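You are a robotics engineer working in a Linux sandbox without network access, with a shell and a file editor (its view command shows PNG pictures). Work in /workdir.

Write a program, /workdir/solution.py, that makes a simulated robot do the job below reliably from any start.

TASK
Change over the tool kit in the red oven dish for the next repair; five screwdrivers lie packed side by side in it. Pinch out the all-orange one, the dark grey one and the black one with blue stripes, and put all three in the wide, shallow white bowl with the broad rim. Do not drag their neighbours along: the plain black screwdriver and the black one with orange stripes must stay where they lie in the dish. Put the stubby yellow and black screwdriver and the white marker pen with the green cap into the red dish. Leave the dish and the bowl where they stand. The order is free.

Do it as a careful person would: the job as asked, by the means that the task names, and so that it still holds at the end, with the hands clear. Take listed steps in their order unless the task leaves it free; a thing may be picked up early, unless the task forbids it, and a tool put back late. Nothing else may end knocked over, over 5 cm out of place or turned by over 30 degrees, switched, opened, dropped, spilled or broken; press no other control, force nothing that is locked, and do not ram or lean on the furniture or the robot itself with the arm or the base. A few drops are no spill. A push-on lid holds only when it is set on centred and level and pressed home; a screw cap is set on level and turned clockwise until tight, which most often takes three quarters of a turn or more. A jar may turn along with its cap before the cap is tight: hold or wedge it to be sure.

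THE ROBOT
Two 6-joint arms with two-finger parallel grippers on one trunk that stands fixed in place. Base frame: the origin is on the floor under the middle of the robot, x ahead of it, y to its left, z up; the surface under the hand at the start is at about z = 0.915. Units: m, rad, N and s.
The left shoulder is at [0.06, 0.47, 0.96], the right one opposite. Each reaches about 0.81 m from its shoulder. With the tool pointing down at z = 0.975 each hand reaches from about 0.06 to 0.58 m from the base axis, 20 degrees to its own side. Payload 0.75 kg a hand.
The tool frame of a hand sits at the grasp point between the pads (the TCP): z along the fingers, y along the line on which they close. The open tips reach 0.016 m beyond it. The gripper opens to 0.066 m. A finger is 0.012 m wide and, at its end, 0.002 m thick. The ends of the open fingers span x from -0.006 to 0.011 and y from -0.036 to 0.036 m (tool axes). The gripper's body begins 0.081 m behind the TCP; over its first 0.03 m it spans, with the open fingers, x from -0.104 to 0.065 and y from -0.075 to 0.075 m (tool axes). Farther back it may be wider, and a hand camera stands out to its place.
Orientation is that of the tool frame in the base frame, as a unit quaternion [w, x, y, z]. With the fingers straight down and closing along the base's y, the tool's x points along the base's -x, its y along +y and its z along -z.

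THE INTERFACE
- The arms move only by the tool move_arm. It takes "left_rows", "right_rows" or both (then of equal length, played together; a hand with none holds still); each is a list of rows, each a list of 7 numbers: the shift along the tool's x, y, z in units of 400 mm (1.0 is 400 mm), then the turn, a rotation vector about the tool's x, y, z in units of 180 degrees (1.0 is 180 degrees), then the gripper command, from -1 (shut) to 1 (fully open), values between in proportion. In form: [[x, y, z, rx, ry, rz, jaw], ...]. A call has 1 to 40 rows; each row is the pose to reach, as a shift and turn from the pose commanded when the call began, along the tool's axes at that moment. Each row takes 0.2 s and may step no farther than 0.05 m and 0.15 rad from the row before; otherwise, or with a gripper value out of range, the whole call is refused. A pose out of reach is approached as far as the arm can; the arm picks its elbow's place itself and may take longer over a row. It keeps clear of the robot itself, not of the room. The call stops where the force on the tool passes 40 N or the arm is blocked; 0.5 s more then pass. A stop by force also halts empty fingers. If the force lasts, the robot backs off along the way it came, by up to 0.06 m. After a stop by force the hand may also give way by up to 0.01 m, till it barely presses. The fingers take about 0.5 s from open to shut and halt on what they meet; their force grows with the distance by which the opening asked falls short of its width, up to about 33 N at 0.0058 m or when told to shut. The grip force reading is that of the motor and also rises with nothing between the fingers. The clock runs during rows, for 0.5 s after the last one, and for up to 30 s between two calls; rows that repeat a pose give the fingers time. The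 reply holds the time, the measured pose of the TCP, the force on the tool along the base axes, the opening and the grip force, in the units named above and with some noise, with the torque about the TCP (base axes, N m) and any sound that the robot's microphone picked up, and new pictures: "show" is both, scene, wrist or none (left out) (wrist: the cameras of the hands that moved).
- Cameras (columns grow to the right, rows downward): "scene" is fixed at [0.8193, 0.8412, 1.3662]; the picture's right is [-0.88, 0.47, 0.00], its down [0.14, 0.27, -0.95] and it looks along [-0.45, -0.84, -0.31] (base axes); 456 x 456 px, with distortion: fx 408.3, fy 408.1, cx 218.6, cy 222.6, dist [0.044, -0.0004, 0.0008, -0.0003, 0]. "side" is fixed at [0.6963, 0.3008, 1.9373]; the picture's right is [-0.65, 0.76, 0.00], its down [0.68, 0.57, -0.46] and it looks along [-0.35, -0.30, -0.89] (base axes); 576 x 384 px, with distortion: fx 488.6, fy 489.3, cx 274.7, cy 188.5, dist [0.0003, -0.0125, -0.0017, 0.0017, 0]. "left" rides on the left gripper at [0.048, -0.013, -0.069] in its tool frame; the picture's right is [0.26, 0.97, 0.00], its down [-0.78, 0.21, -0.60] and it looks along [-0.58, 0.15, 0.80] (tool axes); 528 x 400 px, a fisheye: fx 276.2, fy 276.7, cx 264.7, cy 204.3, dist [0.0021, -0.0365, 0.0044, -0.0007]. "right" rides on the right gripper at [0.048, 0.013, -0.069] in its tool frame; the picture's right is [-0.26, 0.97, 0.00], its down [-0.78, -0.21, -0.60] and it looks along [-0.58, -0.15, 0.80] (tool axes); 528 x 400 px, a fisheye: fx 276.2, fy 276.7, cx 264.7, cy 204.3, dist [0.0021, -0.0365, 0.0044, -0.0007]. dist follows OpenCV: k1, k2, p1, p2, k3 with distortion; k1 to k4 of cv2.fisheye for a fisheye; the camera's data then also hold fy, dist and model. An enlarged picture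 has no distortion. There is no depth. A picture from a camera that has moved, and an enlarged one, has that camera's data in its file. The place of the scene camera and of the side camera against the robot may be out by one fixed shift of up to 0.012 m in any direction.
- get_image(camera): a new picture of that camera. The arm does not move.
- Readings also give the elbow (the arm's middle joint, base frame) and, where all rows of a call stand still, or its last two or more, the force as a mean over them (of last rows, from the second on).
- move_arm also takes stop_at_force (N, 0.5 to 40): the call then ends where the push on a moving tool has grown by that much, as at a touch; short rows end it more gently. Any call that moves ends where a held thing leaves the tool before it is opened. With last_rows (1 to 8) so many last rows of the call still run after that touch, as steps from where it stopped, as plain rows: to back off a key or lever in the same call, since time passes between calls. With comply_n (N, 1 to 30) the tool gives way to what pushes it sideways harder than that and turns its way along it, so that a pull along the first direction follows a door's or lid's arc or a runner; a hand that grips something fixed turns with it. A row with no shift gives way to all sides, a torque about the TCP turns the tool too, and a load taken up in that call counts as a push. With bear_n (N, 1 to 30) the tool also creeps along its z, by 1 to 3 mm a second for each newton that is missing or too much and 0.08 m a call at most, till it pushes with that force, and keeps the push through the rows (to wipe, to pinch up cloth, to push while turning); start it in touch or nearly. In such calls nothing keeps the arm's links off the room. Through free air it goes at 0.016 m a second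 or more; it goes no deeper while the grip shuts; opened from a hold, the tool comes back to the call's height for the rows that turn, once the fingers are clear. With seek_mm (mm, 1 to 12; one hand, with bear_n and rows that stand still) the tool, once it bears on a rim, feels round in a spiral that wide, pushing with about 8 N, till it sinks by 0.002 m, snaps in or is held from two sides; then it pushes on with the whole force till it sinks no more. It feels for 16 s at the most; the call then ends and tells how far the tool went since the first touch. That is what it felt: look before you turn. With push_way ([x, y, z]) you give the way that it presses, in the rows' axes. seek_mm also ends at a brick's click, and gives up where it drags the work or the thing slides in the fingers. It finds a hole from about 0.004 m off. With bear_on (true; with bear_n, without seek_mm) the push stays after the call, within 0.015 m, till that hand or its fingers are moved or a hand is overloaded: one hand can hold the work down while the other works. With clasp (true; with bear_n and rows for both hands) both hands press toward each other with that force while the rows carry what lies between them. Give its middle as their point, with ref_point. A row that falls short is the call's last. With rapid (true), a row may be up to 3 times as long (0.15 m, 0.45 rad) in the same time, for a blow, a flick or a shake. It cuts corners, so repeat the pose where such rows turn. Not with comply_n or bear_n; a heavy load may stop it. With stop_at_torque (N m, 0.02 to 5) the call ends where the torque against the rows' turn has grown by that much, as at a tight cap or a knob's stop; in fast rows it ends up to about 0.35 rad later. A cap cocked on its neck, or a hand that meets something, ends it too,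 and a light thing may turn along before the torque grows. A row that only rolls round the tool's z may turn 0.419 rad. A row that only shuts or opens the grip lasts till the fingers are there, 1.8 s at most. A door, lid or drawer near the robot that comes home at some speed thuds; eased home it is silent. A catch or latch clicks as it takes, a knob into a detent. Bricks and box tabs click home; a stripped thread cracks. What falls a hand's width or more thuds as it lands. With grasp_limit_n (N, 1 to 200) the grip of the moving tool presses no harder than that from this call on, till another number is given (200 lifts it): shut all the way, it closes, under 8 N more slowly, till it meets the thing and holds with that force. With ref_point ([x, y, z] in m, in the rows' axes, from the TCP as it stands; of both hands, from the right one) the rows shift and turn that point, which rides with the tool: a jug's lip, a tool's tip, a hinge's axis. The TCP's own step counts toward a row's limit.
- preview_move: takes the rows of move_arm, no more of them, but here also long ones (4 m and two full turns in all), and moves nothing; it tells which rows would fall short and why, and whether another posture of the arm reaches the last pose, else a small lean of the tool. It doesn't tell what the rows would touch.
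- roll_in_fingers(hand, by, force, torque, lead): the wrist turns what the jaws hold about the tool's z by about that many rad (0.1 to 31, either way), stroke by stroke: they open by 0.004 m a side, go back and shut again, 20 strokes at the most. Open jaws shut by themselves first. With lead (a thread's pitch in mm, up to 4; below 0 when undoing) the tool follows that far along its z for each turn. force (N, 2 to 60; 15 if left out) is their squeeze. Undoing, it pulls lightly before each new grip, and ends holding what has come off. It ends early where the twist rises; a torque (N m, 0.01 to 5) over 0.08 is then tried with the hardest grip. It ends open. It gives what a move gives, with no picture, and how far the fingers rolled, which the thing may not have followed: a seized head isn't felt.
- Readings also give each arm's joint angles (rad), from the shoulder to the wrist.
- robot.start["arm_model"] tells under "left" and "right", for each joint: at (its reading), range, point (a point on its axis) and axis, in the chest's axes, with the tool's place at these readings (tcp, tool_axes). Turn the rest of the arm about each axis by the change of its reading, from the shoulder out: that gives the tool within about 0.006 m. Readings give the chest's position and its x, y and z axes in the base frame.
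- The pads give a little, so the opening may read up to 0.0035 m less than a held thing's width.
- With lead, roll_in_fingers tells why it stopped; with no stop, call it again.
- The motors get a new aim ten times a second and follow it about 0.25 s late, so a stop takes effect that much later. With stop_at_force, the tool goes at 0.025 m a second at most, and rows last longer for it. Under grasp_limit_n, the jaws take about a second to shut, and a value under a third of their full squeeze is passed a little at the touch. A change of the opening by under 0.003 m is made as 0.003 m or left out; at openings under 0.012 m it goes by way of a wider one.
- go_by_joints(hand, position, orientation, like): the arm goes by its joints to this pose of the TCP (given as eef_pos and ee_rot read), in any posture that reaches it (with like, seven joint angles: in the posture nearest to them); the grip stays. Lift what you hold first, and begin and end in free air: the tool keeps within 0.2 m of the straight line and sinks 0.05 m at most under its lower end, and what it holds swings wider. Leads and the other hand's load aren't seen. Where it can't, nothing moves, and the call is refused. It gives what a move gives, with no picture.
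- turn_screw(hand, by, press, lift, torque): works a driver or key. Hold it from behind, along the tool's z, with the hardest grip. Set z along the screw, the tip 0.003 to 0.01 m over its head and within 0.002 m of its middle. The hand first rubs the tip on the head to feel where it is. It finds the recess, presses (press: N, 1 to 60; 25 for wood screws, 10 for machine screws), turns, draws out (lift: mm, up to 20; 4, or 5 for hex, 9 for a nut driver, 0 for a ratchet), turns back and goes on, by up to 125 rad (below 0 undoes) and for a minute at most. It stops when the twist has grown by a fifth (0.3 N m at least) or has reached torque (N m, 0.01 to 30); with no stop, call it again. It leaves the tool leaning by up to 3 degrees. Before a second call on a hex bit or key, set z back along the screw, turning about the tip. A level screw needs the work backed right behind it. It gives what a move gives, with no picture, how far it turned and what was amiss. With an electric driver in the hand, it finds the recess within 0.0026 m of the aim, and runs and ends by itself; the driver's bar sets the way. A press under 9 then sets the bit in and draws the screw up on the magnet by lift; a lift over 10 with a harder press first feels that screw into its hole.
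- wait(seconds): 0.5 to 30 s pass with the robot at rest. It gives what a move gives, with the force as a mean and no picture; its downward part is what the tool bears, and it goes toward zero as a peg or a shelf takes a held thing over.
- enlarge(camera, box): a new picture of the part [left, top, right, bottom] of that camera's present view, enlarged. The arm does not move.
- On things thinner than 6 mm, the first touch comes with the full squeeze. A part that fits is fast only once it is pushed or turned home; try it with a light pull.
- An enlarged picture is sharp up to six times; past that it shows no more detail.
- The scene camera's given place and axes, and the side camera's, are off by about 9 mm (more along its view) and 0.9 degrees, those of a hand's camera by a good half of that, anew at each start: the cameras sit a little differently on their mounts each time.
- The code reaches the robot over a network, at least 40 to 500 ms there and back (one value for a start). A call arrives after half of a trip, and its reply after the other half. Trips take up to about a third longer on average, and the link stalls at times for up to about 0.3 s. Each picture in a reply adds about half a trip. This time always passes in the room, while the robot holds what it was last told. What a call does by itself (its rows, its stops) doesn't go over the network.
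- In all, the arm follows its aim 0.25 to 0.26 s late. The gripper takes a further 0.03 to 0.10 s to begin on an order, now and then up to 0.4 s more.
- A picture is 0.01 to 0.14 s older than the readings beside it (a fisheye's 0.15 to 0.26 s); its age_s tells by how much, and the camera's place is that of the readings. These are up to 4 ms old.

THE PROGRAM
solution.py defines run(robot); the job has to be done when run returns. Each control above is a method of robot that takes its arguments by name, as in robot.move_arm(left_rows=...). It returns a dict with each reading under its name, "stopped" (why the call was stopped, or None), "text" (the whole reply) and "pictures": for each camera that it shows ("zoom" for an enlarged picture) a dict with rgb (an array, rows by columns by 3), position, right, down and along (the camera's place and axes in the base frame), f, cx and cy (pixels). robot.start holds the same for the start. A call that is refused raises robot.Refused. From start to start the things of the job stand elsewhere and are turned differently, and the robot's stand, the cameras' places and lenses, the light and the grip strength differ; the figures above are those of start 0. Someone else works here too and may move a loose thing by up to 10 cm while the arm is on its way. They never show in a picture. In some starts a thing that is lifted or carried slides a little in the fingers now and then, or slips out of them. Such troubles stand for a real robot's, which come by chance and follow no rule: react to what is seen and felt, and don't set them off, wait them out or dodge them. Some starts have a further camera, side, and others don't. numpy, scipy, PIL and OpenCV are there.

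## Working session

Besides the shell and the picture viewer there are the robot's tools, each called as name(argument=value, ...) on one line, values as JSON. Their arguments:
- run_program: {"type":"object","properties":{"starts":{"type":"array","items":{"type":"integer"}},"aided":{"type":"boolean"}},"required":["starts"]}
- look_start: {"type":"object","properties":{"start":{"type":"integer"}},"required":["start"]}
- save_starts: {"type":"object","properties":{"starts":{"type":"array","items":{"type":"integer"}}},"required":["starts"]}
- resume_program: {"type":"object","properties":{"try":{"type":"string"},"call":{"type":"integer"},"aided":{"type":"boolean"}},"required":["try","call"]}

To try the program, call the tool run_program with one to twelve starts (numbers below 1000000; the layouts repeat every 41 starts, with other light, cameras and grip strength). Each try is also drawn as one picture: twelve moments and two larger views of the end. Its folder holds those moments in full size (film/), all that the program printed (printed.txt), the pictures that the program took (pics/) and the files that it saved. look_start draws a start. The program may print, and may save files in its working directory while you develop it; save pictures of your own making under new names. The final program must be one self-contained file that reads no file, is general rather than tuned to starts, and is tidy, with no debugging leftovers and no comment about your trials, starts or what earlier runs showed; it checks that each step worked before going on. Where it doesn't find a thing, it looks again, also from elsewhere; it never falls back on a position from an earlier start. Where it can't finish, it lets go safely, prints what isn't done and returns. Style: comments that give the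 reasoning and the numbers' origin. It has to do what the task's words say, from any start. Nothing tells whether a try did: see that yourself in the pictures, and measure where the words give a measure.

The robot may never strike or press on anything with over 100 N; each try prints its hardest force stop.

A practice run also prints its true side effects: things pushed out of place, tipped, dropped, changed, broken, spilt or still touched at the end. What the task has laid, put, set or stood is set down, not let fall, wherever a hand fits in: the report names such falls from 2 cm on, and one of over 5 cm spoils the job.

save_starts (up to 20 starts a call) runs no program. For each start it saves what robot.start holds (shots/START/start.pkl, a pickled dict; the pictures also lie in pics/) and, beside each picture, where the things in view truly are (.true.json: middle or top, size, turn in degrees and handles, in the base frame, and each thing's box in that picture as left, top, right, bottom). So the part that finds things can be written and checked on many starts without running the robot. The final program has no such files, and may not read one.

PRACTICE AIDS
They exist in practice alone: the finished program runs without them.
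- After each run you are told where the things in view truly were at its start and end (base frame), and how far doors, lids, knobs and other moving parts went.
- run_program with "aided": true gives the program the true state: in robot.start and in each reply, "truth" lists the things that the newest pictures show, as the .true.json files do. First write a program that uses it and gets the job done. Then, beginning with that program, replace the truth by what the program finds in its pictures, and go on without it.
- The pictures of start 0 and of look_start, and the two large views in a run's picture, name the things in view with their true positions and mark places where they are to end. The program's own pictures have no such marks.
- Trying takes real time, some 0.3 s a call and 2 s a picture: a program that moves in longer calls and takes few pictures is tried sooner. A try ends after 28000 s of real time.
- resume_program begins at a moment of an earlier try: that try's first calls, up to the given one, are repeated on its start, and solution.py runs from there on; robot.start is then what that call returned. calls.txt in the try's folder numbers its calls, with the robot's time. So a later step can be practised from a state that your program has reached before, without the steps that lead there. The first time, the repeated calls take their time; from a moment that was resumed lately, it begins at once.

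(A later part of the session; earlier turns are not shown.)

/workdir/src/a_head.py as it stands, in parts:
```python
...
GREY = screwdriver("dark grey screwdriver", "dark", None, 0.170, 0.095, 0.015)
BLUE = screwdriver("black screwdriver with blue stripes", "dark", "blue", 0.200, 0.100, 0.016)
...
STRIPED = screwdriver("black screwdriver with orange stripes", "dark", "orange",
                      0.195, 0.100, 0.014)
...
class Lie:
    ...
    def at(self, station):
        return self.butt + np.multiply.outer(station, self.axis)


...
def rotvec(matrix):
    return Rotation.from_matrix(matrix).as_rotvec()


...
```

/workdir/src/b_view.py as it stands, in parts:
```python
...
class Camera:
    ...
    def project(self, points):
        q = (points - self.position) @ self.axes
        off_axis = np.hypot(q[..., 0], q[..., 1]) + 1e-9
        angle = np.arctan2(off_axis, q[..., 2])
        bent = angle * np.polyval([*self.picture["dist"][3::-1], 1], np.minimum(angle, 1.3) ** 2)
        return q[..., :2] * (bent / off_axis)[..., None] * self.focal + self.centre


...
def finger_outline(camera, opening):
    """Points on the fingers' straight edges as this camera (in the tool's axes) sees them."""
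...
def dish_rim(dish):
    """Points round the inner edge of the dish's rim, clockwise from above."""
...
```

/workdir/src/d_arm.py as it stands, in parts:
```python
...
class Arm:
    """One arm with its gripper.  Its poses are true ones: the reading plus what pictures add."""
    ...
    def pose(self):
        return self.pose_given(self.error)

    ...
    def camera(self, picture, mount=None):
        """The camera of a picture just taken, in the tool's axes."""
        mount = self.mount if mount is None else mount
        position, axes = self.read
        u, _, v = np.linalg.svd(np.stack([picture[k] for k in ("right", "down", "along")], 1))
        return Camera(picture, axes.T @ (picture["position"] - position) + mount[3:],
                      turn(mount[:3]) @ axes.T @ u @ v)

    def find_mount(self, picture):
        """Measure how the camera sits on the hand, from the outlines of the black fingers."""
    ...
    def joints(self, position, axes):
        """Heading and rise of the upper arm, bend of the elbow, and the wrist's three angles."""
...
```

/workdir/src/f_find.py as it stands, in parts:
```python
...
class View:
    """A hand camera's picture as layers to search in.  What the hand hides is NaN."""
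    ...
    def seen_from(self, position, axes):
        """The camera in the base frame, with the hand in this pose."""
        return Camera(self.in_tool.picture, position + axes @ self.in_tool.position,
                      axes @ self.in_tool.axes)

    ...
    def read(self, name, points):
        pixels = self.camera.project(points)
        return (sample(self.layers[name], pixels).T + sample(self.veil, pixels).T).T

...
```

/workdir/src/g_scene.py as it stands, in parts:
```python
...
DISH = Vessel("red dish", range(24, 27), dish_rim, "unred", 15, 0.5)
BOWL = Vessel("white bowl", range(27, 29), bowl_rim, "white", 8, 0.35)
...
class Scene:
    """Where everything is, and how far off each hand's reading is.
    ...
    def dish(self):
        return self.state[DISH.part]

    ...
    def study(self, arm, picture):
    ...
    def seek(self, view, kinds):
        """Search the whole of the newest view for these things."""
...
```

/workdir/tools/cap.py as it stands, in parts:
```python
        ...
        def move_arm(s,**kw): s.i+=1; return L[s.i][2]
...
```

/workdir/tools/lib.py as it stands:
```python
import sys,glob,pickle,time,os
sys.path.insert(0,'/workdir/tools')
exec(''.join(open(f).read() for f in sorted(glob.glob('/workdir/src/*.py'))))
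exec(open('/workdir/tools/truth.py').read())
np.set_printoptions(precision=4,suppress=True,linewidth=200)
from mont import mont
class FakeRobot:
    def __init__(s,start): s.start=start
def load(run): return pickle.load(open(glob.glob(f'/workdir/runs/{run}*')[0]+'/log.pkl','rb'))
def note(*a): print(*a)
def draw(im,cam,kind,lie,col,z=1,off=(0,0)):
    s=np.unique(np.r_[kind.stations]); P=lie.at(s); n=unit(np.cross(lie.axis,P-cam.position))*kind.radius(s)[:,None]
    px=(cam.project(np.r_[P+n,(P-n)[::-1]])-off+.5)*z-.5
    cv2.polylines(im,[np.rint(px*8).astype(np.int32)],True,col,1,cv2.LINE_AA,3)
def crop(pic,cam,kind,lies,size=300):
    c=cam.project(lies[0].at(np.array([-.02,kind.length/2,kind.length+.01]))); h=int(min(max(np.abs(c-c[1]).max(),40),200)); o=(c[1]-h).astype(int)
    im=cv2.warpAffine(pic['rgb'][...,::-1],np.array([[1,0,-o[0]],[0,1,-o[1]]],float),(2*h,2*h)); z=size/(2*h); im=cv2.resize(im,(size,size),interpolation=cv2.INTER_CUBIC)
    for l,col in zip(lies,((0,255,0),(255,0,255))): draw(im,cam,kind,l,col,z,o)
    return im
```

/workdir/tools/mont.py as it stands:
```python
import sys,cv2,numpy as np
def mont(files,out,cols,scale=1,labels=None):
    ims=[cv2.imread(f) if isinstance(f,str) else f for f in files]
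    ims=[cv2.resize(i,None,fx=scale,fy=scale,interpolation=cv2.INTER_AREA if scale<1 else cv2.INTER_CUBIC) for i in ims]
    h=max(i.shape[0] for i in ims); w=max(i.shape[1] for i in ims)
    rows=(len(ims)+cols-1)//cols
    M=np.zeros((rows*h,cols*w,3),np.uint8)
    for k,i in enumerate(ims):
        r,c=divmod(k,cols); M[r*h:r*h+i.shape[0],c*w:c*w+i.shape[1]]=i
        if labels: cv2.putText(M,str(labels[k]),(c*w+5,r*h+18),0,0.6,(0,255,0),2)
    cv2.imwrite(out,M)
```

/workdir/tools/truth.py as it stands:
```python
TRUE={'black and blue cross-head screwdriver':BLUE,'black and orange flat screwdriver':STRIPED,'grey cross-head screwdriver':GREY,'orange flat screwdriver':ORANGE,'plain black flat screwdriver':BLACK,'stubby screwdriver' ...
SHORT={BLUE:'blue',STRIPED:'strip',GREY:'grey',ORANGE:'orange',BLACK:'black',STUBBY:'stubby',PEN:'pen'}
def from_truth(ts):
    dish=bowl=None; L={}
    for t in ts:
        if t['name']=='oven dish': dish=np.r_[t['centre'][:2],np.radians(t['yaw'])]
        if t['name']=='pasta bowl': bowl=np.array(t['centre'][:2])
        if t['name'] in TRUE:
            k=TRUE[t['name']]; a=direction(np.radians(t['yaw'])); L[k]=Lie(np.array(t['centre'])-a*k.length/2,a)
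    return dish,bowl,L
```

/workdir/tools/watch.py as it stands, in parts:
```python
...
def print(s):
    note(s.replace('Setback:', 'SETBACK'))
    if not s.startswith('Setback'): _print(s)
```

```bash
cd /workdir && python tools/rep.py 029; sed -n 1,52p runs/029_start412/notes.txt | cut -c1-250
```

```text
029_start412 162 looks 36 <blue r3> 24:inhand -26.9 [-23.6 0. 48.1] 26:HELD[-8 9 -10] 29:r[1 2 5] <grey r1> 51:inhand -28.6 [-23.3 0. 53.3] 53:HELD[-7 13 -17] <orange r1> 77:HELD[10 12 22] 77:inhand -68.7 [-93.2 0. 67.1] 80:HELD[-5 11 3] 85:HELD[-9 22 -16] <stubby r2> <pen l6> 126:!marker pen is not seen where it was. <pen l1>
029_start418 153 looks 28 <blue r11> 13:g[3 0 11] 16:!fingers missed the black screwdriver with bl <blue r7> 39:bowl[0 -2 1 -3] 42:STOP move_arm stopped in row 3 (right hand): the force o 43:STOP move_arm stopped in row 4 (right hand): the force o 43:!right hand did not get to its place. 44:STOP move_arm stopped in row 4 (right hand): the force o 45:STOP move_arm stopped in row 4 (right hand): the force o 45:!right hand did not get to its place. <grey r1> <orange r1> <stubby r11> 110:STOP move_arm stopped in row 2 (right hand): the force o <pen l2>
  0 look l z=1.158 err=[0 0 0 0 0 0] lost=['white', 'strip', 'red d', 'grey', 'blue', 'stubby', 'pen', 'black', 'orange'] rims 0.00 0.00
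  0 seek l z=1.158 err=[0 0 0 0 0 0] lost=['white', 'strip', 'red d', 'grey', 'blue', 'stubby', 'pen', 'black', 'orange'] rims 0.00 0.00
  0 look r z=1.162 err=[-22 -12  -8   4  -2  -7] lost=['strip', 'grey', 'blue', 'stubby', 'pen', 'black', 'orange'] rims 0.69 0.63 bowl[0 1]
  0 seek r z=1.162 err=[-22 -12  -8   4  -2  -7] lost=['strip', 'grey', 'blue', 'pen', 'black', 'orange'] rims 0.69 0.63 bowl[0 1] stubby 0.77[ 1  7 -2]
  2 look r z=1.145 err=[-18 -14   1   8  -4  -8] lost=['strip', 'grey', 'blue', 'pen', 'black', 'orange'] rims 0.63 0.52 bowl[0 0] stubby 0.78[-1  5 -2]
  2 seek r z=1.145 err=[-18 -14   1   8  -4  -8] lost=['pen'] rims 0.63 0.52 bowl[0 0] stubby 0.78[-1  5 -2] blue 0.56[-1  2 -2] strip 0.53[ 0  1 -1] orange 0.43[-2  1 -2] grey 0.43[-1  0 -2] black 0.38[-1  0 -2]
  4 look r z=1.134 err=[-28 -23  17   8  -3  -7] lost=['pen'] rims 0.36 0.93 bowl[0 0] stubby 0.74[-1  3 -2]
  4 seek r z=1.134 err=[-28 -23  17   8  -3  -7] lost=['pen'] rims 0.36 0.93 bowl[0 0] stubby 0.74[-1  3 -2]
  6 look r z=1.203 err=[-22  -9  13   7  -6  -6] lost=['pen'] rims 0.70 1.00 bowl[0 0] black 0.33[ 4 -2 -2] stubby 0.74[ 0  3 -2]
  6 seek r z=1.203 err=[-22  -9  13   7  -6  -6] lost=['pen'] rims 0.70 1.00 bowl[0 0] black 0.33[ 4 -2 -2] stubby 0.74[ 0  3 -2]
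  9 look l z=1.185 err=[ 60 -44 -41   4   1   5] lost=['pen'] rims 0.31 0.73 bowl[0 0] black 0.29[ 3 -4 -2]
  9 seek l z=1.185 err=[ 60 -44 -41   4   1   5] lost=[] rims 0.31 0.73 bowl[0 0] black 0.29[ 3 -4 -2] pen 0.76[0 4 0]
  9 == plan blue right 2.8219 [-0.97  0.   -0.26] [0.116 0.    0.037] [ 0.1   0.26 -0.96] [1.1  0.17 1.12 2.23]
 12 look r z=1.045 err=[-23 -21  29  -5   1 -12] lost=[] rims 0.29 0.00 bowl[0 0] blue 0.47[ 0 -2 -3] strip 0.59[ 1 -1 -2] orange 0.32[ 2 -1 -2] grey 0.51[ 1 -1 -2] black 0.42[ 2 -4 -2]
 12 seek r z=1.045 err=[-23 -21  29  -5   1 -12] lost=[] rims 0.29 0.00 bowl[0 0] blue 0.47[ 0 -2 -3] strip 0.59[ 1 -1 -2] orange 0.32[ 2 -1 -2] grey 0.51[ 1 -1 -2] black 0.42[ 2 -4 -2]
 12 again True 5.5938 [-1.9  0.3 -1.1]
 15 look r z=0.989 err=[-26 -20  35  -4   2 -12] lost=[] rims 0.00 0.00 bowl[0 0] blue 0.26[-1 -1 -2] strip 0.25[ 1 -1 -1] orange 0.26[ 1 -3 -2] grey 0.27[ 0 -1 -2]
 15 again True 2.6163 [1.5 1.1 1.1]
 18 at grasp [-0.   0.  -2.5] F 6.5000
 19 shut 0.0043 0.0052 32.8000
 21 release 7.4441 [ 0.5689 -0.0597  0.964 ] [ 0.32  0.4  -0.86] [ 0.65  0.17  1.04 -2.08]
 24 look r z=1.116 err=[-34 -15  25   3  11  -7] lost=[] rims 0.00 0.24 bowl[0 0] HELD[-6  5 -2] slope 6 tilt 44
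 24 inhand 0 -26.9290 [-23.6   0.   48.1]
 24 release 7.5316 [ 0.5542 -0.0653  0.9663] [ 0.54  0.16 -0.82] [ 0.82 -0.3   0.94 -1.9 ]
 26 look r z=1.126 err=[-36 -18  21   4  10  -7] lost=[] rims 0.00 0.42 bowl[0 0] HELD[ -8   9 -10] slope 11 tilt 36
 26 inhand 0 1.1459 [ 1.4  0.  -3.2]
 26 release 5.4046 [ 0.555  -0.0651  0.9653] [ 0.53  0.17 -0.83] [ 0.8  -0.26  0.96 -1.93]
 29 at release [0.6 1.9 5.2] F 9.0000
 30 loosened 0.0051 3.4000
 35 look r z=1.093 err=[-27 -17  28   7   2  -8] lost=[] rims 0.13 0.85 bowl[-1 -1] blue 0.45[-4  6 -6] stubby 0.76[-2  0 -2]
 35 seek r z=1.093 err=[-27 -17  28   7   2  -8] lost=[] rims 0.13 0.85 bowl[-1 -1] blue 0.49[-1  1  0] stubby 0.76[-2  0 -2]
 35 == plan grey right 1.4227 [-0.94  0.   -0.34] [0.108 0.    0.045] [-0.    0.34 -0.94] [1.36 0.32 1.04 2.21]
 38 look r z=1.057 err=[-18 -23  34  -4   1 -12] lost=[] rims 0.28 0.12 bowl[-1 -1] strip 0.56[ 1  1 -1] orange 0.65[1 0 0] grey 0.48[ 1  0 -1] black 0.59[ 1 -1  0]
 38 seek r z=1.057 err=[-18 -23  34  -4   1 -12] lost=[] rims 0.28 0.12 bowl[-1 -1] strip 0.56[ 1  1 -1] orange 0.65[1 0 0] grey 0.48[ 1  0 -1] black 0.59[ 1 -1  0]
 38 again True 5.3143 [-5.4  0.1 -1. ]
 42 look r z=0.983 err=[-17 -22  40  -4   1 -11] lost=[] rims 0.00 0.00 bowl[-1 -1] orange 0.34[0 0 0] grey 0.26[ 2 -1  0] black 0.37[-2  0  0]
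 42 again True 1.0571 [ 0.  -1.2  1.4]
 44 at grasp [-1.5 -0.6 -1.1] F 6.3000
 45 shut 0.0041 0.0052 33.3000
 47 release 6.9346 [ 0.5709 -0.1096  0.9665] [ 0.28  0.47 -0.84] [ 0.85  0.35  0.98 -2.6 ]
 51 look r z=1.118 err=[-34 -19  27   1  12  -9] lost=[] rims 0.00 0.36 bowl[-1 -1] stubby 0.38[-2 -2 -2] HELD[-7 -1  0] slope 4 tilt 6
 51 inhand 0 -28.6479 [-23.3   0.   53.3]
 51 release 10.7163 [ 0.5449 -0.0932  0.9718] [ 0.6  -0.11 -0.79] [ 0.77 -0.56  1.18 -1.98]
 53 look r z=1.132 err=[-36 -20  20   4   8  -7] lost=[] rims 0.00 0.42 bowl[-1 -1] stubby 0.59[-3 -3 -2] HELD[ -7  13 -17] slope 8 tilt 29
 53 inhand 0 0.0000 [-0.2  0.  -1.8]
 53 release 6.4093 [ 0.5461 -0.0936  0.9706] [ 0.6  -0.11 -0.79] [ 0.77 -0.56  1.17 -1.98]
 56 at release [ 1.7 -0.8 -0.6] F 6.1000
 57 loosened 0.0051 3.0000
 62 look r z=1.091 err=[-28 -17  29   7   3  -8] lost=[] rims 0.15 0.87 bowl[-1 -1] blue 0.50[-2  1  1] grey 0.25[ 1 -2  4] stubby 0.77[-2  1 -3]
 62 seek r z=1.091 err=[-28 -17  29   7   3  -8] lost=[] rims 0.15 0.87 bowl[-1 -1] blue 0.50[-2  1  1] grey 0.35[-2 -1  0] stubby 0.77[-2  1 -3]
 62 == plan orange right 1.4513 [-0.94  0.   -0.34] [0.099 0.    0.042] [-0.03  0.34 -0.94] [1.47 0.34 1.02 2.17]
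 65 look r z=1.057 err=[-16 -26  35  -4   1 -11] lost=[] rims 0.30 0.00 bowl[-1 -1] strip 0.50[0 1 0] orange 0.69[0 0 0] black 0.62[-1 -1  0]
```

```bash
cd /workdir && ls runs/028_start412 runs/028_start412/pics | head -30; cat tools/lib.py; head -c 600 runs/028_start412/calls.txt; cat runs/028_start412/pics/$(ls runs/028_start412/pics | grep json | sed -n 8p)
```

```text
runs/028_start412:
calls.txt
film
film.png
pics
printed.txt
solution.py

runs/028_start412/pics:
000_left.json
000_left.png
000_right.json
000_right.png
000_scene.json
000_scene.png
000_side.json
000_side.png
002_right.json
002_right.png
006_right.json
006_right.png
008_right.json
008_right.png
012_left.json
012_left.png
016_right.json
016_right.png
020_right.json
020_right.png
033_right.json
import sys,glob,pickle,time,os
sys.path.insert(0,'/workdir/tools')
exec(''.join(open(f).read() for f in sorted(glob.glob('/workdir/src/*.py'))))
exec(open('/workdir/tools/truth.py').read())
np.set_printoptions(precision=4,suppress=True,linewidth=200)
from mont import mont
class FakeRobot:
    def __init__(s,start): s.start=start
def load(run): return pickle.load(open(glob.glob(f'/workdir/runs/{run}*')[0]+'/log.pkl','rb'))
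def note(*a): print(*a)
def draw(im,cam,kind,lie,col,z=1,off=(0,0)):
    s=np.unique(np.r_[kind.stations]); P=lie.at(s); n=unit(np.cross(lie.axis,P-cam.position))*kind.radius(s)[:,None]
    px=(cam.project(np.r_[P+n,(P-n)[::-1]])-off+.5)*z-.5
    cv2.polylines(im,[np.rint(px*8).astype(np.int32)],True,col,1,cv2.LINE_AA,3)
def crop(pic,cam,kind,lies,size=300):
    c=cam.project(lies[0].at(np.array([-.02,kind.length/2,kind.length+.01]))); h=int(min(max(np.abs(c-c[1]).max(),40),200)); o=(c[1]-h).astype(int)
    im=cv2.warpAffine(pic['rgb'][...,::-1],np.array([[1,0,-o[0]],[0,1,-o[1]]],float),(2*h,2*h)); z=size/(2*h); im=cv2.resize(im,(size,size),interpolation=cv2.INTER_CUBIC)
    for l,col in zip(lies,((0,255,0),(255,0,255))): draw(im,cam,kind,l,col,z,o)
    return im
1 4.3 s move_arm
2 5.1 s move_arm
3 15.0 s move_arm
4 15.8 s move_arm
5 18.1 s move_arm
6 18.9 s move_arm
7 22.4 s move_arm
8 24.3 s move_arm
9 25.1 s move_arm
10 30.0 s move_arm
11 34.4 s move_arm
12 35.2 s move_arm
13 39.0 s move_arm
14 40.2 s move_arm
15 41.0 s move_arm
16 43.3 s move_arm
17 44.3 s move_arm
18 45.1 s move_arm
19 45.9 s move_arm
20 46.9 s move_arm
21 47.9 s move_arm
22 49.1 s move_arm
23 50.3 s move_arm
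24 55.0 s move_arm
25 55.8 s move_arm
26 64.1 s move_arm
27 64.9 s move_arm
28 65.7 s move_arm
29 69.2 s move_arm
30 70.4 s move_arm
31 71.2 s move_arm
32 72.9 s move_arm
33 {"position": [0.2589, 0.3099, 1.2458], "right": [0.3631, 0.9308, -0.0415], "down": [0.6605, -0.2257, 0.7162], "along": [0.6573, -0.2875, -0.6967], "f": 276.2, "cx": 264.7, "cy": 204.3, "fy": 276.7, "dist": [0.0021, -0.0365, 0.0044, -0.0007], "model": "fisheye", "age_s": 0.166}
```

```bash
cd /workdir && ls runs/028_start412/pics | grep png | tr '\n' ' '; cat tools/show.py; python - <<'E'
import json,glob,numpy as np
for f in sorted(glob.glob('/workdir/runs/028_start412/pics/*.json'))[4:40]:
    j=json.load(open(f)); print(f[-14:-5],j['position'],j['along'])
E
```

```text
000_left.png 000_right.png 000_scene.png 000_side.png 002_right.png 006_right.png 008_right.png 012_left.png 016_right.png 020_right.png 033_right.png 037_right.png 041_right.png 052_right.png 057_right.png 061_right.png 072_right.png 075_right.png 078_right.png 087_right.png 089_right.png 093_right.png 106_right.png 109_right.png 112_right.png 121_right.png 128_right.png 138_right.png 141_right.png 145_right.png 154_right.png 164_right.png 166_right.png 168_right.png 180_right.png 191_right.png 194_right.png 202_right.png 205_right.png 215_right.png 218_right.png 223_right.png 234_right.png 243_right.png 248_left.png 251_left.png 261_left.png 271_left.png 275_right.png 277_right.png import sys,pickle; sys.path.insert(0,'tools')
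from mont import mont
run=sys.argv[1]; L=pickle.load(open(f'runs/{run}/log.pkl','rb'))
ids=[int(x) for x in sys.argv[2].split(',')] if len(sys.argv)>2 and sys.argv[2]!='all' else [i for i,l in enumerate(L) if l[2].get('pictures')]
ims=[];lab=[]
for i in ids:
    for c,p in L[i][2]['pictures'].items():
        if i==0 and c!='right': continue
        ims.append(p['rgb'][...,::-1].copy()); lab.append(f'{i} {c}')
mont(ims,'view/a.png',int(sys.argv[3]) if len(sys.argv)>3 else 3,float(sys.argv[4]) if len(sys.argv)>4 else 1,lab)
002_right [0.287, -0.1719, 1.206] [0.5487, 0.4656, -0.6943]
006_right [0.3676, -0.1664, 1.1642] [0.7944, 0.5077, -0.3335]
008_right [0.2472, -0.3113, 1.2615] [0.6609, 0.305, -0.6856]
/012_left [0.2589, 0.3099, 1.2458] [0.6573, -0.2875, -0.6967]
016_right [0.4246, -0.059, 1.1286] [0.0114, -0.2551, -0.9668]
020_right [0.4548, -0.0879, 1.0714] [-0.0842, -0.2467, -0.9654]
033_right [0.3121, -0.1578, 1.1922] [0.6554, 0.5143, -0.553]
037_right [0.4374, -0.0288, 1.1383] [0.058, -0.2934, -0.9543]
041_right [0.4596, -0.063, 1.0623] [-0.1464, -0.4916, -0.8584]
052_right [0.3034, -0.1586, 1.1879] [0.6672, 0.5095, -0.5433]
057_right [0.3755, -0.0211, 1.1244] [0.2361, -0.4611, -0.8554]
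061_right [0.4185, -0.0661, 1.064] [0.2159, -0.4708, -0.8555]
072_right [0.3067, -0.1587, 1.19] [0.6607, 0.5113, -0.5496]
075_right [0.405, -0.1807, 1.0914] [0.2409, 0.8116, -0.5322]
078_right [0.4163, -0.1754, 1.0334] [0.2328, 0.8174, -0.5268]
087_right [0.4329, -0.1039, 1.1629] [0.7376, -0.1247, -0.6637]
089_right [0.2689, -0.6492, 1.1625] [0.6026, 0.4837, -0.6348]
093_right [0.5442, -0.2252, 1.1656] [0.2385, 0.6937, -0.6796]
106_right [0.4511, -0.1814, 1.1321] [0.8387, 0.381, -0.3891]
109_right [0.3418, -0.104, 1.1198] [0.2947, 0.6006, -0.7433]
112_right [0.355, -0.1273, 1.0625] [0.1563, 0.4293, -0.8895]
121_right [0.5145, -0.2211, 1.165] [0.2914, 0.567, -0.7704]
128_right [0.5724, -0.3048, 1.1664] [-0.2205, 0.6201, -0.7529]
138_right [0.5309, -0.2856, 1.1829] [0.0147, 0.524, -0.8516]
141_right [0.4292, -0.1872, 1.1547] [0.8445, 0.3692, -0.388]
145_right [0.3323, -0.1128, 1.148] [0.5529, 0.5158, -0.6544]
154_right [0.3829, -0.1561, 1.154] [0.41, 0.6206, -0.6684]
164_right [0.3928, -0.0683, 1.1679] [0.4635, 0.3115, -0.8295]
166_right [0.369, -0.082, 1.1472] [0.5547, 0.4565, -0.6956]
168_right [0.4556, -0.0957, 1.1655] [0.3045, 0.3822, -0.8724]
180_right [0.5907, -0.296, 1.1727] [-0.1697, 0.4955, -0.8519]
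191_right [0.3541, -0.0708, 1.1413] [-0.1564, -0.2548, -0.9543]
194_right [0.3579, -0.0897, 1.0687] [-0.184, -0.2424, -0.9526]
202_right [0.5461, -0.1646, 1.1934] [0.3255, -0.1145, -0.9386]
205_right [0.4506, -0.1054, 1.1711] [0.1597, 0.5899, -0.7916]
215_right [0.437, -0.1659, 1.1311] [0.8178, 0.4179, -0.3959]
```

```bash
cd /workdir && python - <<'E'
import sys,cv2; sys.path.insert(0,'tools')
from mont import mont
ids=[16,20,33,37,41,52,57,61,72,75,78,87]
mont([cv2.imread(f'runs/028_start412/pics/{i:03d}_right.png') for i in ids],'view/a.png',4,0.75,[str(i) for i in ids])
E
cat runs/028_start412/printed.txt; sed -n 14,66p runs/028_start412/calls.txt | tr '\n' ';' | sed 's/ s move_arm//g'
```

```text
Setback: the fingers missed the black screwdriver with blue stripes.
Setback: the fingers missed the black screwdriver with blue stripes.
Setback: the fingers missed the black screwdriver with blue stripes.
Setback: the right hand did not get to its place.
Setback: the right hand did not get to its place.
Setback: the right hand did not get to its place.
Setback: the right hand did not get to its place.
Setback: the dark grey screwdriver slipped out.
14 40.2;15 41.0;16 43.3;17 44.3;18 45.1;19 45.9;20 46.9;21 47.9;22 49.1;23 50.3;24 55.0;25 55.8;26 64.1;27 64.9;28 65.7;29 69.2;30 70.4;31 71.2;32 72.9;33 73.9;34 74.7;35 75.7;36 77.6;37 78.8;38 80.0;39 84.6;40 85.4;41 93.4;42 94.4;43 95.4;44 99.2;45 100.5;46 101.4;47 103.1;48 104.1;49 105.1;50 107.0;51 108.2;52 109.4;53 114.0;54 115.0;55 115.8;56 121.1;57 121.9;58 126.0;59 127.2;60 128.0;61 129.7;62 130.7;63 131.7;64 132.9;65 134.8;66 139.5;
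```

View /workdir/view/a.png

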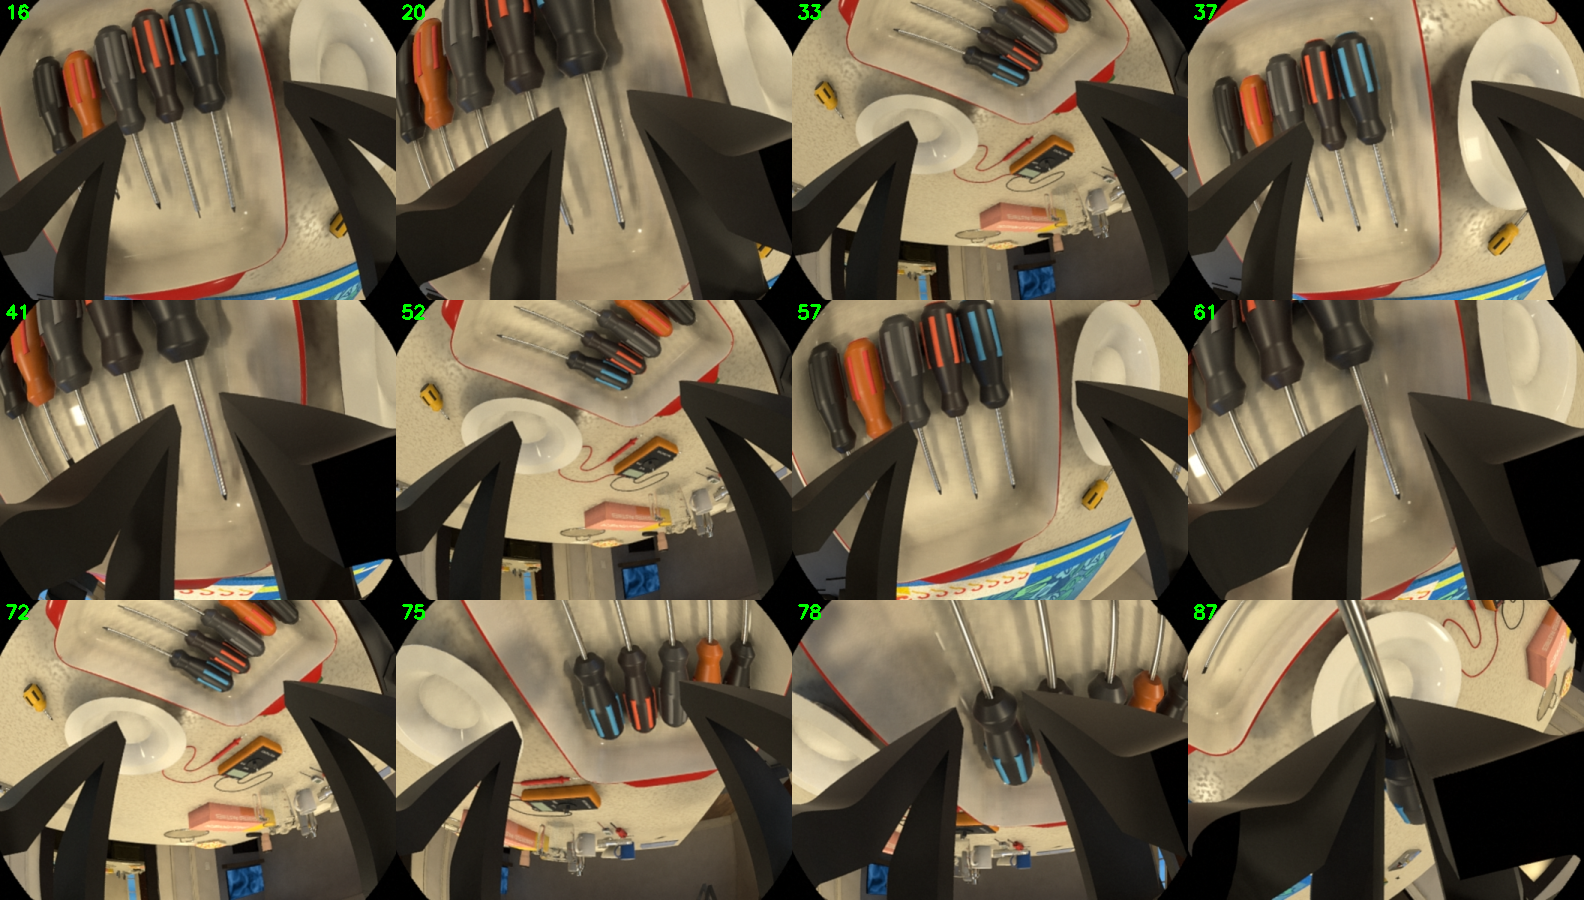

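```bash
cd /workdir && cat > solution.py <<'E'
def run(robot):
    r = robot.start
    def show(r): print(r['time_s'], r['right_eef_pos'], r['right_ee_rot'], r['right_force'], r['right_opening'], r['right_grip_force'], [(t['centre'], t['yaw']) for t in r.get('truth') or [] if 'blue' in t['name']])
    show(r)
    show(robot.get_image(camera='right'))
    show(robot.move_arm(right_rows=[[0]*6+[-1]], show='wrist'))
    show(robot.move_arm(right_rows=[[0]*6+[-1]], show='wrist'))
E
```

```text
(no output)
```

resume_program(try="028_start412", call=19, aided=true)

```text
start 412: the program crashed; ended at 46 s after 1 calls; force stops 0; side effects: none; picture: runs/030_start412/film.png
truly, at the start (base frame, m): grey cross-head screwdriver middle [0.382, -0.07, 0.936], turned -90.0 degrees; pasta bowl middle [0.63, -0.078, 0.937], turned 173.0 degrees; black and blue cross-head screwdriver middle [0.45, -0.08, 0.937], turned -90.0 degrees; orange flat screwdriver middle [0.347, -0.065, 0.935], turned -90.0 degrees; stubby screwdriver middle [0.626, -0.257, 0.931], turned 42.0 degrees; oven dish middle [0.38, -0.08, 0.945], turned -90.0 degrees; marker pen middle [0.399, 0.136, 0.924], turned 171.0 degrees; plain black flat screwdriver middle [0.312, -0.07, 0.936], turned -90.0 degrees; black and orange flat screwdriver middle [0.416, -0.078, 0.935], turned -90.0 degrees; long cross-head screwdriver middle [0.528, 0.563, 0.928], turned -87.0 degrees; probe thermometer middle [0.575, 0.555, 0.923], turned -90.0 degrees; black probe middle [0.589, 0.295, 0.921], turned 180.0 degrees; multimeter dial middle [0.579, 0.22, 0.95], turned to -60.0 degrees (shut -60.0, open 60.0)
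truly, at the end (base frame, m): grey cross-head screwdriver middle [0.382, -0.07, 0.936], turned -90.0 degrees; pasta bowl middle [0.63, -0.078, 0.937], turned 173.0 degrees; black and blue cross-head screwdriver middle [0.45, -0.08, 0.937], turned -90.0 degrees; orange flat screwdriver middle [0.347, -0.065, 0.935], turned -90.0 degrees; stubby screwdriver middle [0.626, -0.257, 0.931], turned 42.0 degrees; oven dish middle [0.38, -0.08, 0.945], turned -90.0 degrees; marker pen middle [0.399, 0.136, 0.924], turned 171.0 degrees; black and orange flat screwdriver middle [0.416, -0.078, 0.935], turned -90.0 degrees; plain black flat screwdriver middle [0.312, -0.07, 0.936], turned -90.0 degrees; red probe middle [0.589, 0.145, 0.921], turned -180.0 degrees; red test lead middle [0.717, 0.116, 0.917]; multimeter dial middle [0.579, 0.22, 0.95], turned to -60.0 degrees (shut -60.0, open 60.0); multimeter middle [0.6, 0.22, 0.93], turned -90.0 degrees; long cross-head screwdriver middle [0.528, 0.563, 0.928], turned -87.0 degrees; black probe middle [0.589, 0.295, 0.921], turned 180.0 degrees; probe thermometer middle [0.575, 0.555, 0.923], turned -90.0 degrees
truly, parts that move: multimeter dial turns from -60 (shut) to 60 (open) degrees: -60 at the start, -60 to -60 on the way, -60 at the end
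45.9 [0.4491, -0.106, 0.9554] [-0.063, 0.684, 0.7, 0.197] [-9.6, -8.1, -6.0] 0.0255 0.1 [([0.45, -0.08, 0.937], -90.0)]
Traceback (most recent call last):
  File "solution.py", line 5, in run
    show(robot.get_image(camera='right'))
    ~~~~^^^^^^^^^^^^^^^^^^^^^^^^^^^^^^^^^
  File "solution.py", line 3, in show
    def show(r): print(r['time_s'], r['right_eef_pos'], r['right_ee_rot'], r['right_force'], r['right_opening'], r['right_grip_force'], [(t['centre'], t['yaw']) for t in r.get('truth') or [] if 'blue' in t['name']])
                       ~^^^^^^^^^^
KeyError: 'time_s'
```

```bash
cd /workdir && python - <<'E'
exec(open('/workdir/tools/lib.py').read())
L=load('029_start412')
for i in range(15,21):
    r=L[i][2]; print(i,r['time_s'], r['right_eef_pos'], r['right_ee_rot'], r['right_force'], r['right_opening'], r['right_grip_force'])
E
cat > solution.py <<'E'
def run(robot):
    r = robot.start
    def show(r): print(r['time_s'], r['right_eef_pos'], r['right_ee_rot'], r['right_force'], r['right_opening'], r['right_grip_force'], [(t['centre'], t['yaw']) for t in r.get('truth') or [] if 'blue' in t['name']])
    robot.get_image(camera='right')
    show(robot.move_arm(right_rows=[[0]*6+[-1]], show='wrist', grasp_limit_n=200))
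    show(robot.move_arm(right_rows=[[0]*6+[-1]], show='wrist'))
E
```

```text
15 41.3 [0.4459, -0.1065, 0.9894] [-0.034, 0.692, 0.701, 0.169] [17.7, 14.8, 4.0] 0.0255 0.2
16 43.4 [0.448, -0.103, 0.9676] [-0.069, 0.699, 0.699, 0.135] [-16.8, -12.7, -5.4] 0.0175 0.1
17 44.2 [0.4507, -0.1056, 0.9656] [-0.072, 0.699, 0.699, 0.132] [-9.8, -7.4, -1.2] 0.0175 0.1
18 45.2 [0.4513, -0.102, 0.9499] [-0.068, 0.7, 0.699, 0.131] [5.1, 1.9, 6.5] 0.0175 0.0
19 46.2 [0.451, -0.1018, 0.9487] [-0.067, 0.7, 0.699, 0.131] [5.2, 2.9, 8.6] 0.0043 32.8
20 47.5 [0.4503, -0.1024, 0.976] [-0.067, 0.699, 0.701, 0.122] [-1.1, -1.1, -9.9] 0.0043 33.3
```

resume_program(try="028_start412", call=19)

```text
start 412: the program ran to its end; ended at 48 s after 3 calls; force stops 0; side effects: none; picture: runs/031_start412/film.png
truly, at the start (base frame, m): grey cross-head screwdriver middle [0.382, -0.07, 0.936], turned -90.0 degrees; pasta bowl middle [0.63, -0.078, 0.937], turned 173.0 degrees; black and blue cross-head screwdriver middle [0.45, -0.08, 0.937], turned -90.0 degrees; orange flat screwdriver middle [0.347, -0.065, 0.935], turned -90.0 degrees; stubby screwdriver middle [0.626, -0.257, 0.931], turned 42.0 degrees; oven dish middle [0.38, -0.08, 0.945], turned -90.0 degrees; marker pen middle [0.399, 0.136, 0.924], turned 171.0 degrees; plain black flat screwdriver middle [0.312, -0.07, 0.936], turned -90.0 degrees; black and orange flat screwdriver middle [0.416, -0.078, 0.935], turned -90.0 degrees; long cross-head screwdriver middle [0.528, 0.563, 0.928], turned -87.0 degrees; probe thermometer middle [0.575, 0.555, 0.923], turned -90.0 degrees; black probe middle [0.589, 0.295, 0.921], turned 180.0 degrees; multimeter dial middle [0.579, 0.22, 0.95], turned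 to -60.0 degrees (shut -60.0, open 60.0)
truly, at the end (base frame, m): grey cross-head screwdriver middle [0.374, -0.07, 0.934], turned -90.0 degrees; pasta bowl middle [0.63, -0.078, 0.937], turned 173.0 degrees; black and blue cross-head screwdriver middle [0.443, -0.081, 0.935], turned -86.0 degrees; orange flat screwdriver middle [0.339, -0.065, 0.933], turned -90.0 degrees; stubby screwdriver middle [0.626, -0.257, 0.931], turned 42.0 degrees; oven dish middle [0.38, -0.08, 0.945], turned -90.0 degrees; marker pen middle [0.399, 0.136, 0.924], turned 171.0 degrees; black and orange flat screwdriver middle [0.409, -0.078, 0.933], turned -89.0 degrees; plain black flat screwdriver middle [0.305, -0.07, 0.934], turned -90.0 degrees; red probe middle [0.589, 0.145, 0.921], turned -180.0 degrees; red test lead middle [0.717, 0.116, 0.917]; multimeter dial middle [0.579, 0.22, 0.95], turned to -60.0 degrees (shut -60.0, open 60.0); centre left drawer middle [0.437, 0.182, 0.752], slid to 0.0 (shut 0.0, open 0.42); multimeter middle [0.6, 0.22, 0.93], turned -90.0 degrees; long cross-head screwdriver middle [0.528, 0.563, 0.928], turned -87.0 degrees; black probe middle [0.589, 0.295, 0.921], turned 180.0 degrees
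truly, parts that move: multimeter dial turns from -60 (shut) to 60 (open) degrees: -60 at the start, -60 to -60 on the way, -60 at the end; centre left drawer slides from 0 (shut) to 420 (open) mm: 0 at the start, 0 to 0 on the way, 0 at the end
47.2 [0.4494, -0.1064, 0.9566] [-0.062, 0.684, 0.7, 0.196] [-1.3, -1.4, -1.0] 0.0 26.2 []
48.0 [0.4497, -0.1059, 0.9569] [-0.063, 0.684, 0.699, 0.198] [3.2, 2.5, 0.9] 0.0 25.6 []
```

```bash
cd /workdir && ls runs/031_start412/pics; python - <<'E'
import sys,cv2,glob; sys.path.insert(0,'tools')
from mont import mont
fs=sorted(glob.glob('runs/031_start412/pics/*right.png'))[-3:]
mont([cv2.imread(f) for f in fs],'view/a.png',3,1,[f[-13:] for f in fs])
E
```

```text
028_right.json
028_right.png
029_right.json
029_right.png
030_right.json
030_right.png
```

View /workdir/view/a.png

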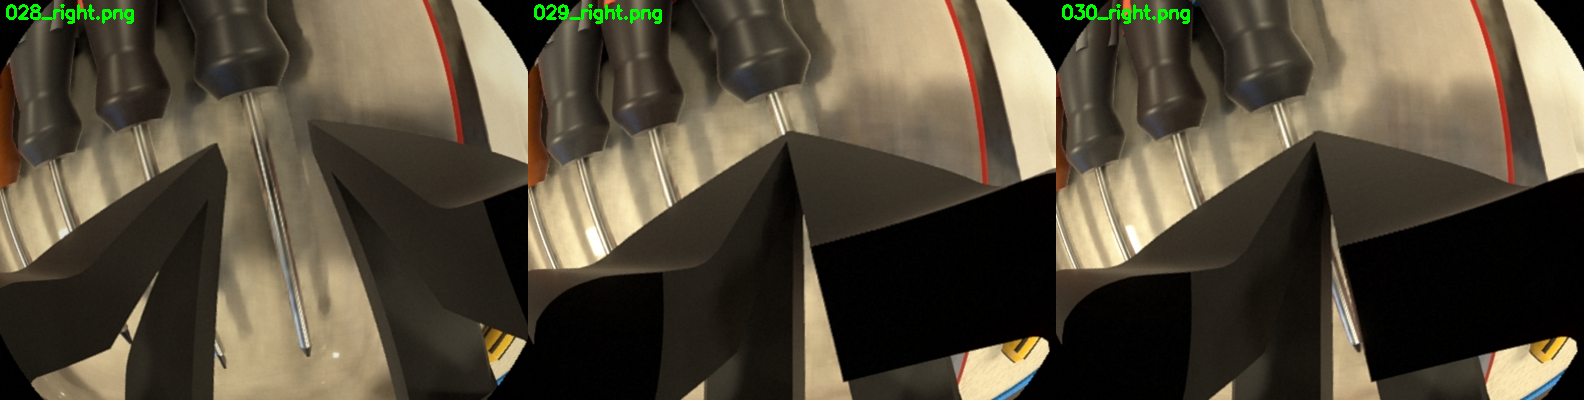

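```bash
cd /workdir && cat > tools/replay.py <<'E'
# replay.py: helpers to feed an unaided run's pictures to a Scene
exec(open('/workdir/tools/lib.py').read())
import json
def picture(f):
    j=json.load(open(f[:-4]+'.json')); p={k:(np.array(v) if isinstance(v,list) else v) for k,v in j.items()}; p['rgb']=cv2.imread(f)[...,::-1].copy(); return p
def given_mount(start,side):
    a=Arm(FakeRobot(start),side); c=a.camera(start['pictures'][side]); return c.position,c.axes
def set_arm(arm,pic,mount,opening):
    u,_,v=np.linalg.svd(np.stack([pic[k] for k in ('right','down','along')],1)); axes=(u@v)@mount[1].T
    arm.read=(pic['position']-axes@mount[0],axes); arm.posture=arm.joints(*arm.read); arm.opening=opening
E
python - <<'E'
exec(open('/workdir/tools/replay.py').read())
L=load('029_start412'); start=L[0][2]; T={}
for m,kw,r in L[:13]: T.update({t['name']:t for t in r.get('truth') or []})
d,b,Lt=from_truth(T.values())
S=Scene(FakeRobot(start)); M={s:given_mount(start,s) for s in ('left','right')}
print('mount',S.arms[1].mount)
for n,side,op in ((2,'right',.066),(6,'right',.066),(8,'right',.066),(12,'left',.066),(16,'right',.066),(20,'right',.0255)):
    arm=S.arms[side=='right']; p=picture(f'runs/028_start412/pics/{n:03d}_{side}.png'); set_arm(arm,p,M[side],op)
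    v=S.study(arm,p); S.seek(v,S.lost|({BLUE} if n==16 else set()))
    print(n,arm.read[0],'err',np.round(np.r_[rotvec(arm.pose[1] @ arm.read[1].T), arm.pose[0] - arm.read[0]] * 1e3),'rims',S.seen.get(DISH),S.seen.get(BOWL),'dish',S.dish[:2]-d[:2])
    if BLUE in S.seen: print('    blue',S.seen[BLUE],'grasp pt',S.lies[BLUE].at(.12),'true',Lt[BLUE].at(.12),'slope',np.degrees(np.arcsin(S.lies[BLUE].axis[2])))
arm=S.arms[1]; p=picture('runs/031_start412/pics/028_right.png'); set_arm(arm,p,M['right'],.0255)
print('at grasp',arm.read[0],arm.pose[0],'shaft in tool',(S.lies[BLUE].at(np.array([.116,.122]))-arm.pose[0])@arm.pose[1])
v=View(arm.camera(p),arm.opening); cam=v.seen_from(*arm.pose); im=cv2.resize(p['rgb'][...,::-1],None,fx=2,fy=2)
for k in (BLUE,STRIPED,GREY): draw(im,cam,k,S.lies[k],(0,255,0),2)
for q in cam.project(dish_rim(S.dish)): cv2.circle(im,tuple(np.rint(q*2).astype(int).tolist()),2,(255,0,0),-1)
for q in v.in_tool.project(finger_outline(v.in_tool,.0255)[0]): cv2.circle(im,tuple(np.rint(q*2).astype(int).tolist()),1,(0,255,255),-1)
cv2.imwrite('view/a.png',im)
E
```

```text
mount [-0.0059 -0.0002  0.0086 -0.0106 -0.0002  0.0048]
2 [ 0.3331 -0.1326  1.146 ] err [-18. -15.   2.   8.  -3.  -8.] rims 0.6223404255319149 0.5166666666666667 dish [ 0.0005 -0.0064]
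    blue 0.5497540260033549 grasp pt [ 0.452  -0.1047  0.9345] true [ 0.45  -0.1    0.937] slope 0.0
6 [ 0.4349 -0.1231  1.1347] err [-28. -23.  15.   8.  -3.  -8.] rims 0.34574468085106386 0.9416666666666667 dish [-0.0016 -0.0066]
8 [ 0.3028 -0.2855  1.2022] err [-22. -11.  13.   7.  -5.  -7.] rims 0.6382978723404256 1.0 dish [-0.0005 -0.0061]
    blue 0.4085730581170438 grasp pt [ 0.4527 -0.1041  0.9349] true [ 0.45  -0.1    0.937] slope 0.0
12 [0.3139 0.2858 1.185 ] err [ 61. -44. -41.   4.   1.   5.] rims 0.3191489361702128 0.725 dish [-0.0046 -0.0015]
16 [ 0.4259 -0.0797  1.0459] err [-25. -22.  30.  -4.   2. -12.] rims 0.25 None dish [-0.003  -0.0002]
    blue 0.4762652708409236 grasp pt [ 0.4465 -0.1015  0.9339] true [ 0.45  -0.1    0.937] slope 0.0
20 [ 0.4479 -0.1079  0.9888] err [-24. -20.  34.  -5.   2. -12.] rims None None dish [-0.003  -0.0002]
    blue 0.28304867463947114 grasp pt [ 0.4464 -0.1012  0.9353] true [ 0.45  -0.1    0.937] slope 0.0
at grasp [ 0.4483 -0.1064  0.9554] [ 0.4441 -0.1042  0.9431] shaft in tool [[ 0.0038  0.0007  0.01  ]
 [-0.0018  0.0006  0.008 ]]
```

View /workdir/view/a.png

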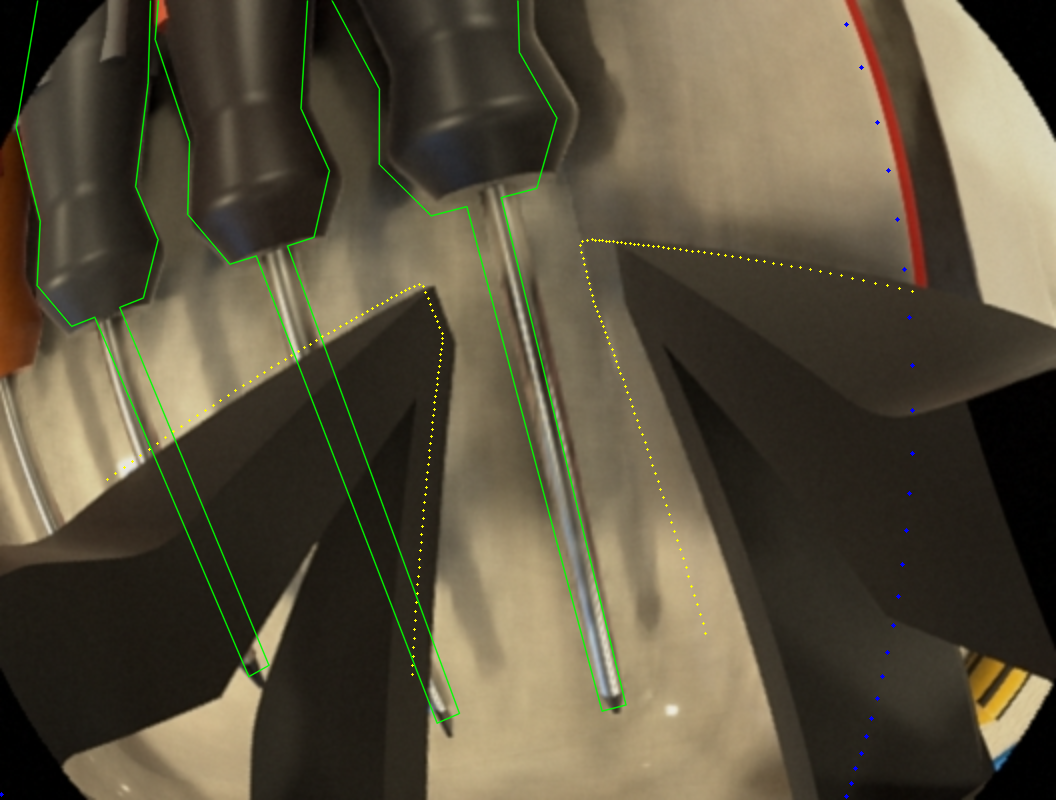

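```bash
cd /workdir && python - <<'E'
exec(open('/workdir/tools/replay.py').read())
rows=[]
for f in sorted(glob.glob('runs/02[0-9]_*/log.pkl')):
    try: start=pickle.load(open(f,'rb'))[0][2]
    except Exception: continue
    for side in ('left','right'):
        a=Arm(FakeRobot(start),side); a.find_mount(start['pictures'][side]); rows.append((f[5:-8],side,a.mount))
M=np.array([r[2] for r in rows]); print(len(M),'mean',M.mean(0)*1e3,'sd',M.std(0)*1e3)
n=np.linalg.norm(M[:,3:],axis=1)
for i in np.argsort(-n)[:10]: print(rows[i][0],rows[i][1],(M[i]*1e3).round(1))
start=load('029_start412')[0][2]; a=Arm(FakeRobot(start),'right'); p=start['pictures']['right']
im=cv2.resize(p['rgb'][...,::-1],None,fx=2,fy=2)
for col in ((255,0,255),(0,255,255)):
    c=a.camera(p)
    for q in c.project(finger_outline(c,a.opening)[0]): cv2.circle(im,tuple(np.rint(q*2).astype(int).tolist()),1,col,-1)
    a.find_mount(p)
cv2.imwrite('view/a.png',im)
E
```

```text
110 mean [-0.8115  0.3531 -0.4521 -0.2673 -0.1744  0.0536] sd [3.2894 4.3622 3.8073 4.4252 2.786  4.9977]
020_start232 left [  0.1  -7.3  -5.8 -11.1  -0.2  12.4]
022_start26 left [ 0.1  7.6 -1.3 -9.7 -2.9 12.1]
024_start316 left [ 5.6  5.2 -4.5  1.4  1.5 14.2]
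021_start239 right [  4.4  -1.2   1.1   3.5  -6.1 -12.5]
022_start225 right [-3.8  1.9  8.4 -5.8 -1.4 10.7]
024_start313 right [-6.4  6.9 -2.9  4.2  5.7 -9.4]
029_start412 right [ -5.9  -0.2   8.6 -10.6  -0.2   4.8]
027_start367 right [ 0.1 -6.6 -1.3 -7.7 -2.2  8.3]
025_start306 right [ 2.3  0.2  2.7  7.6 -3.1 -7.3]
024_start306 right [ 2.3  0.2  2.7  7.6 -3.1 -7.3]
```

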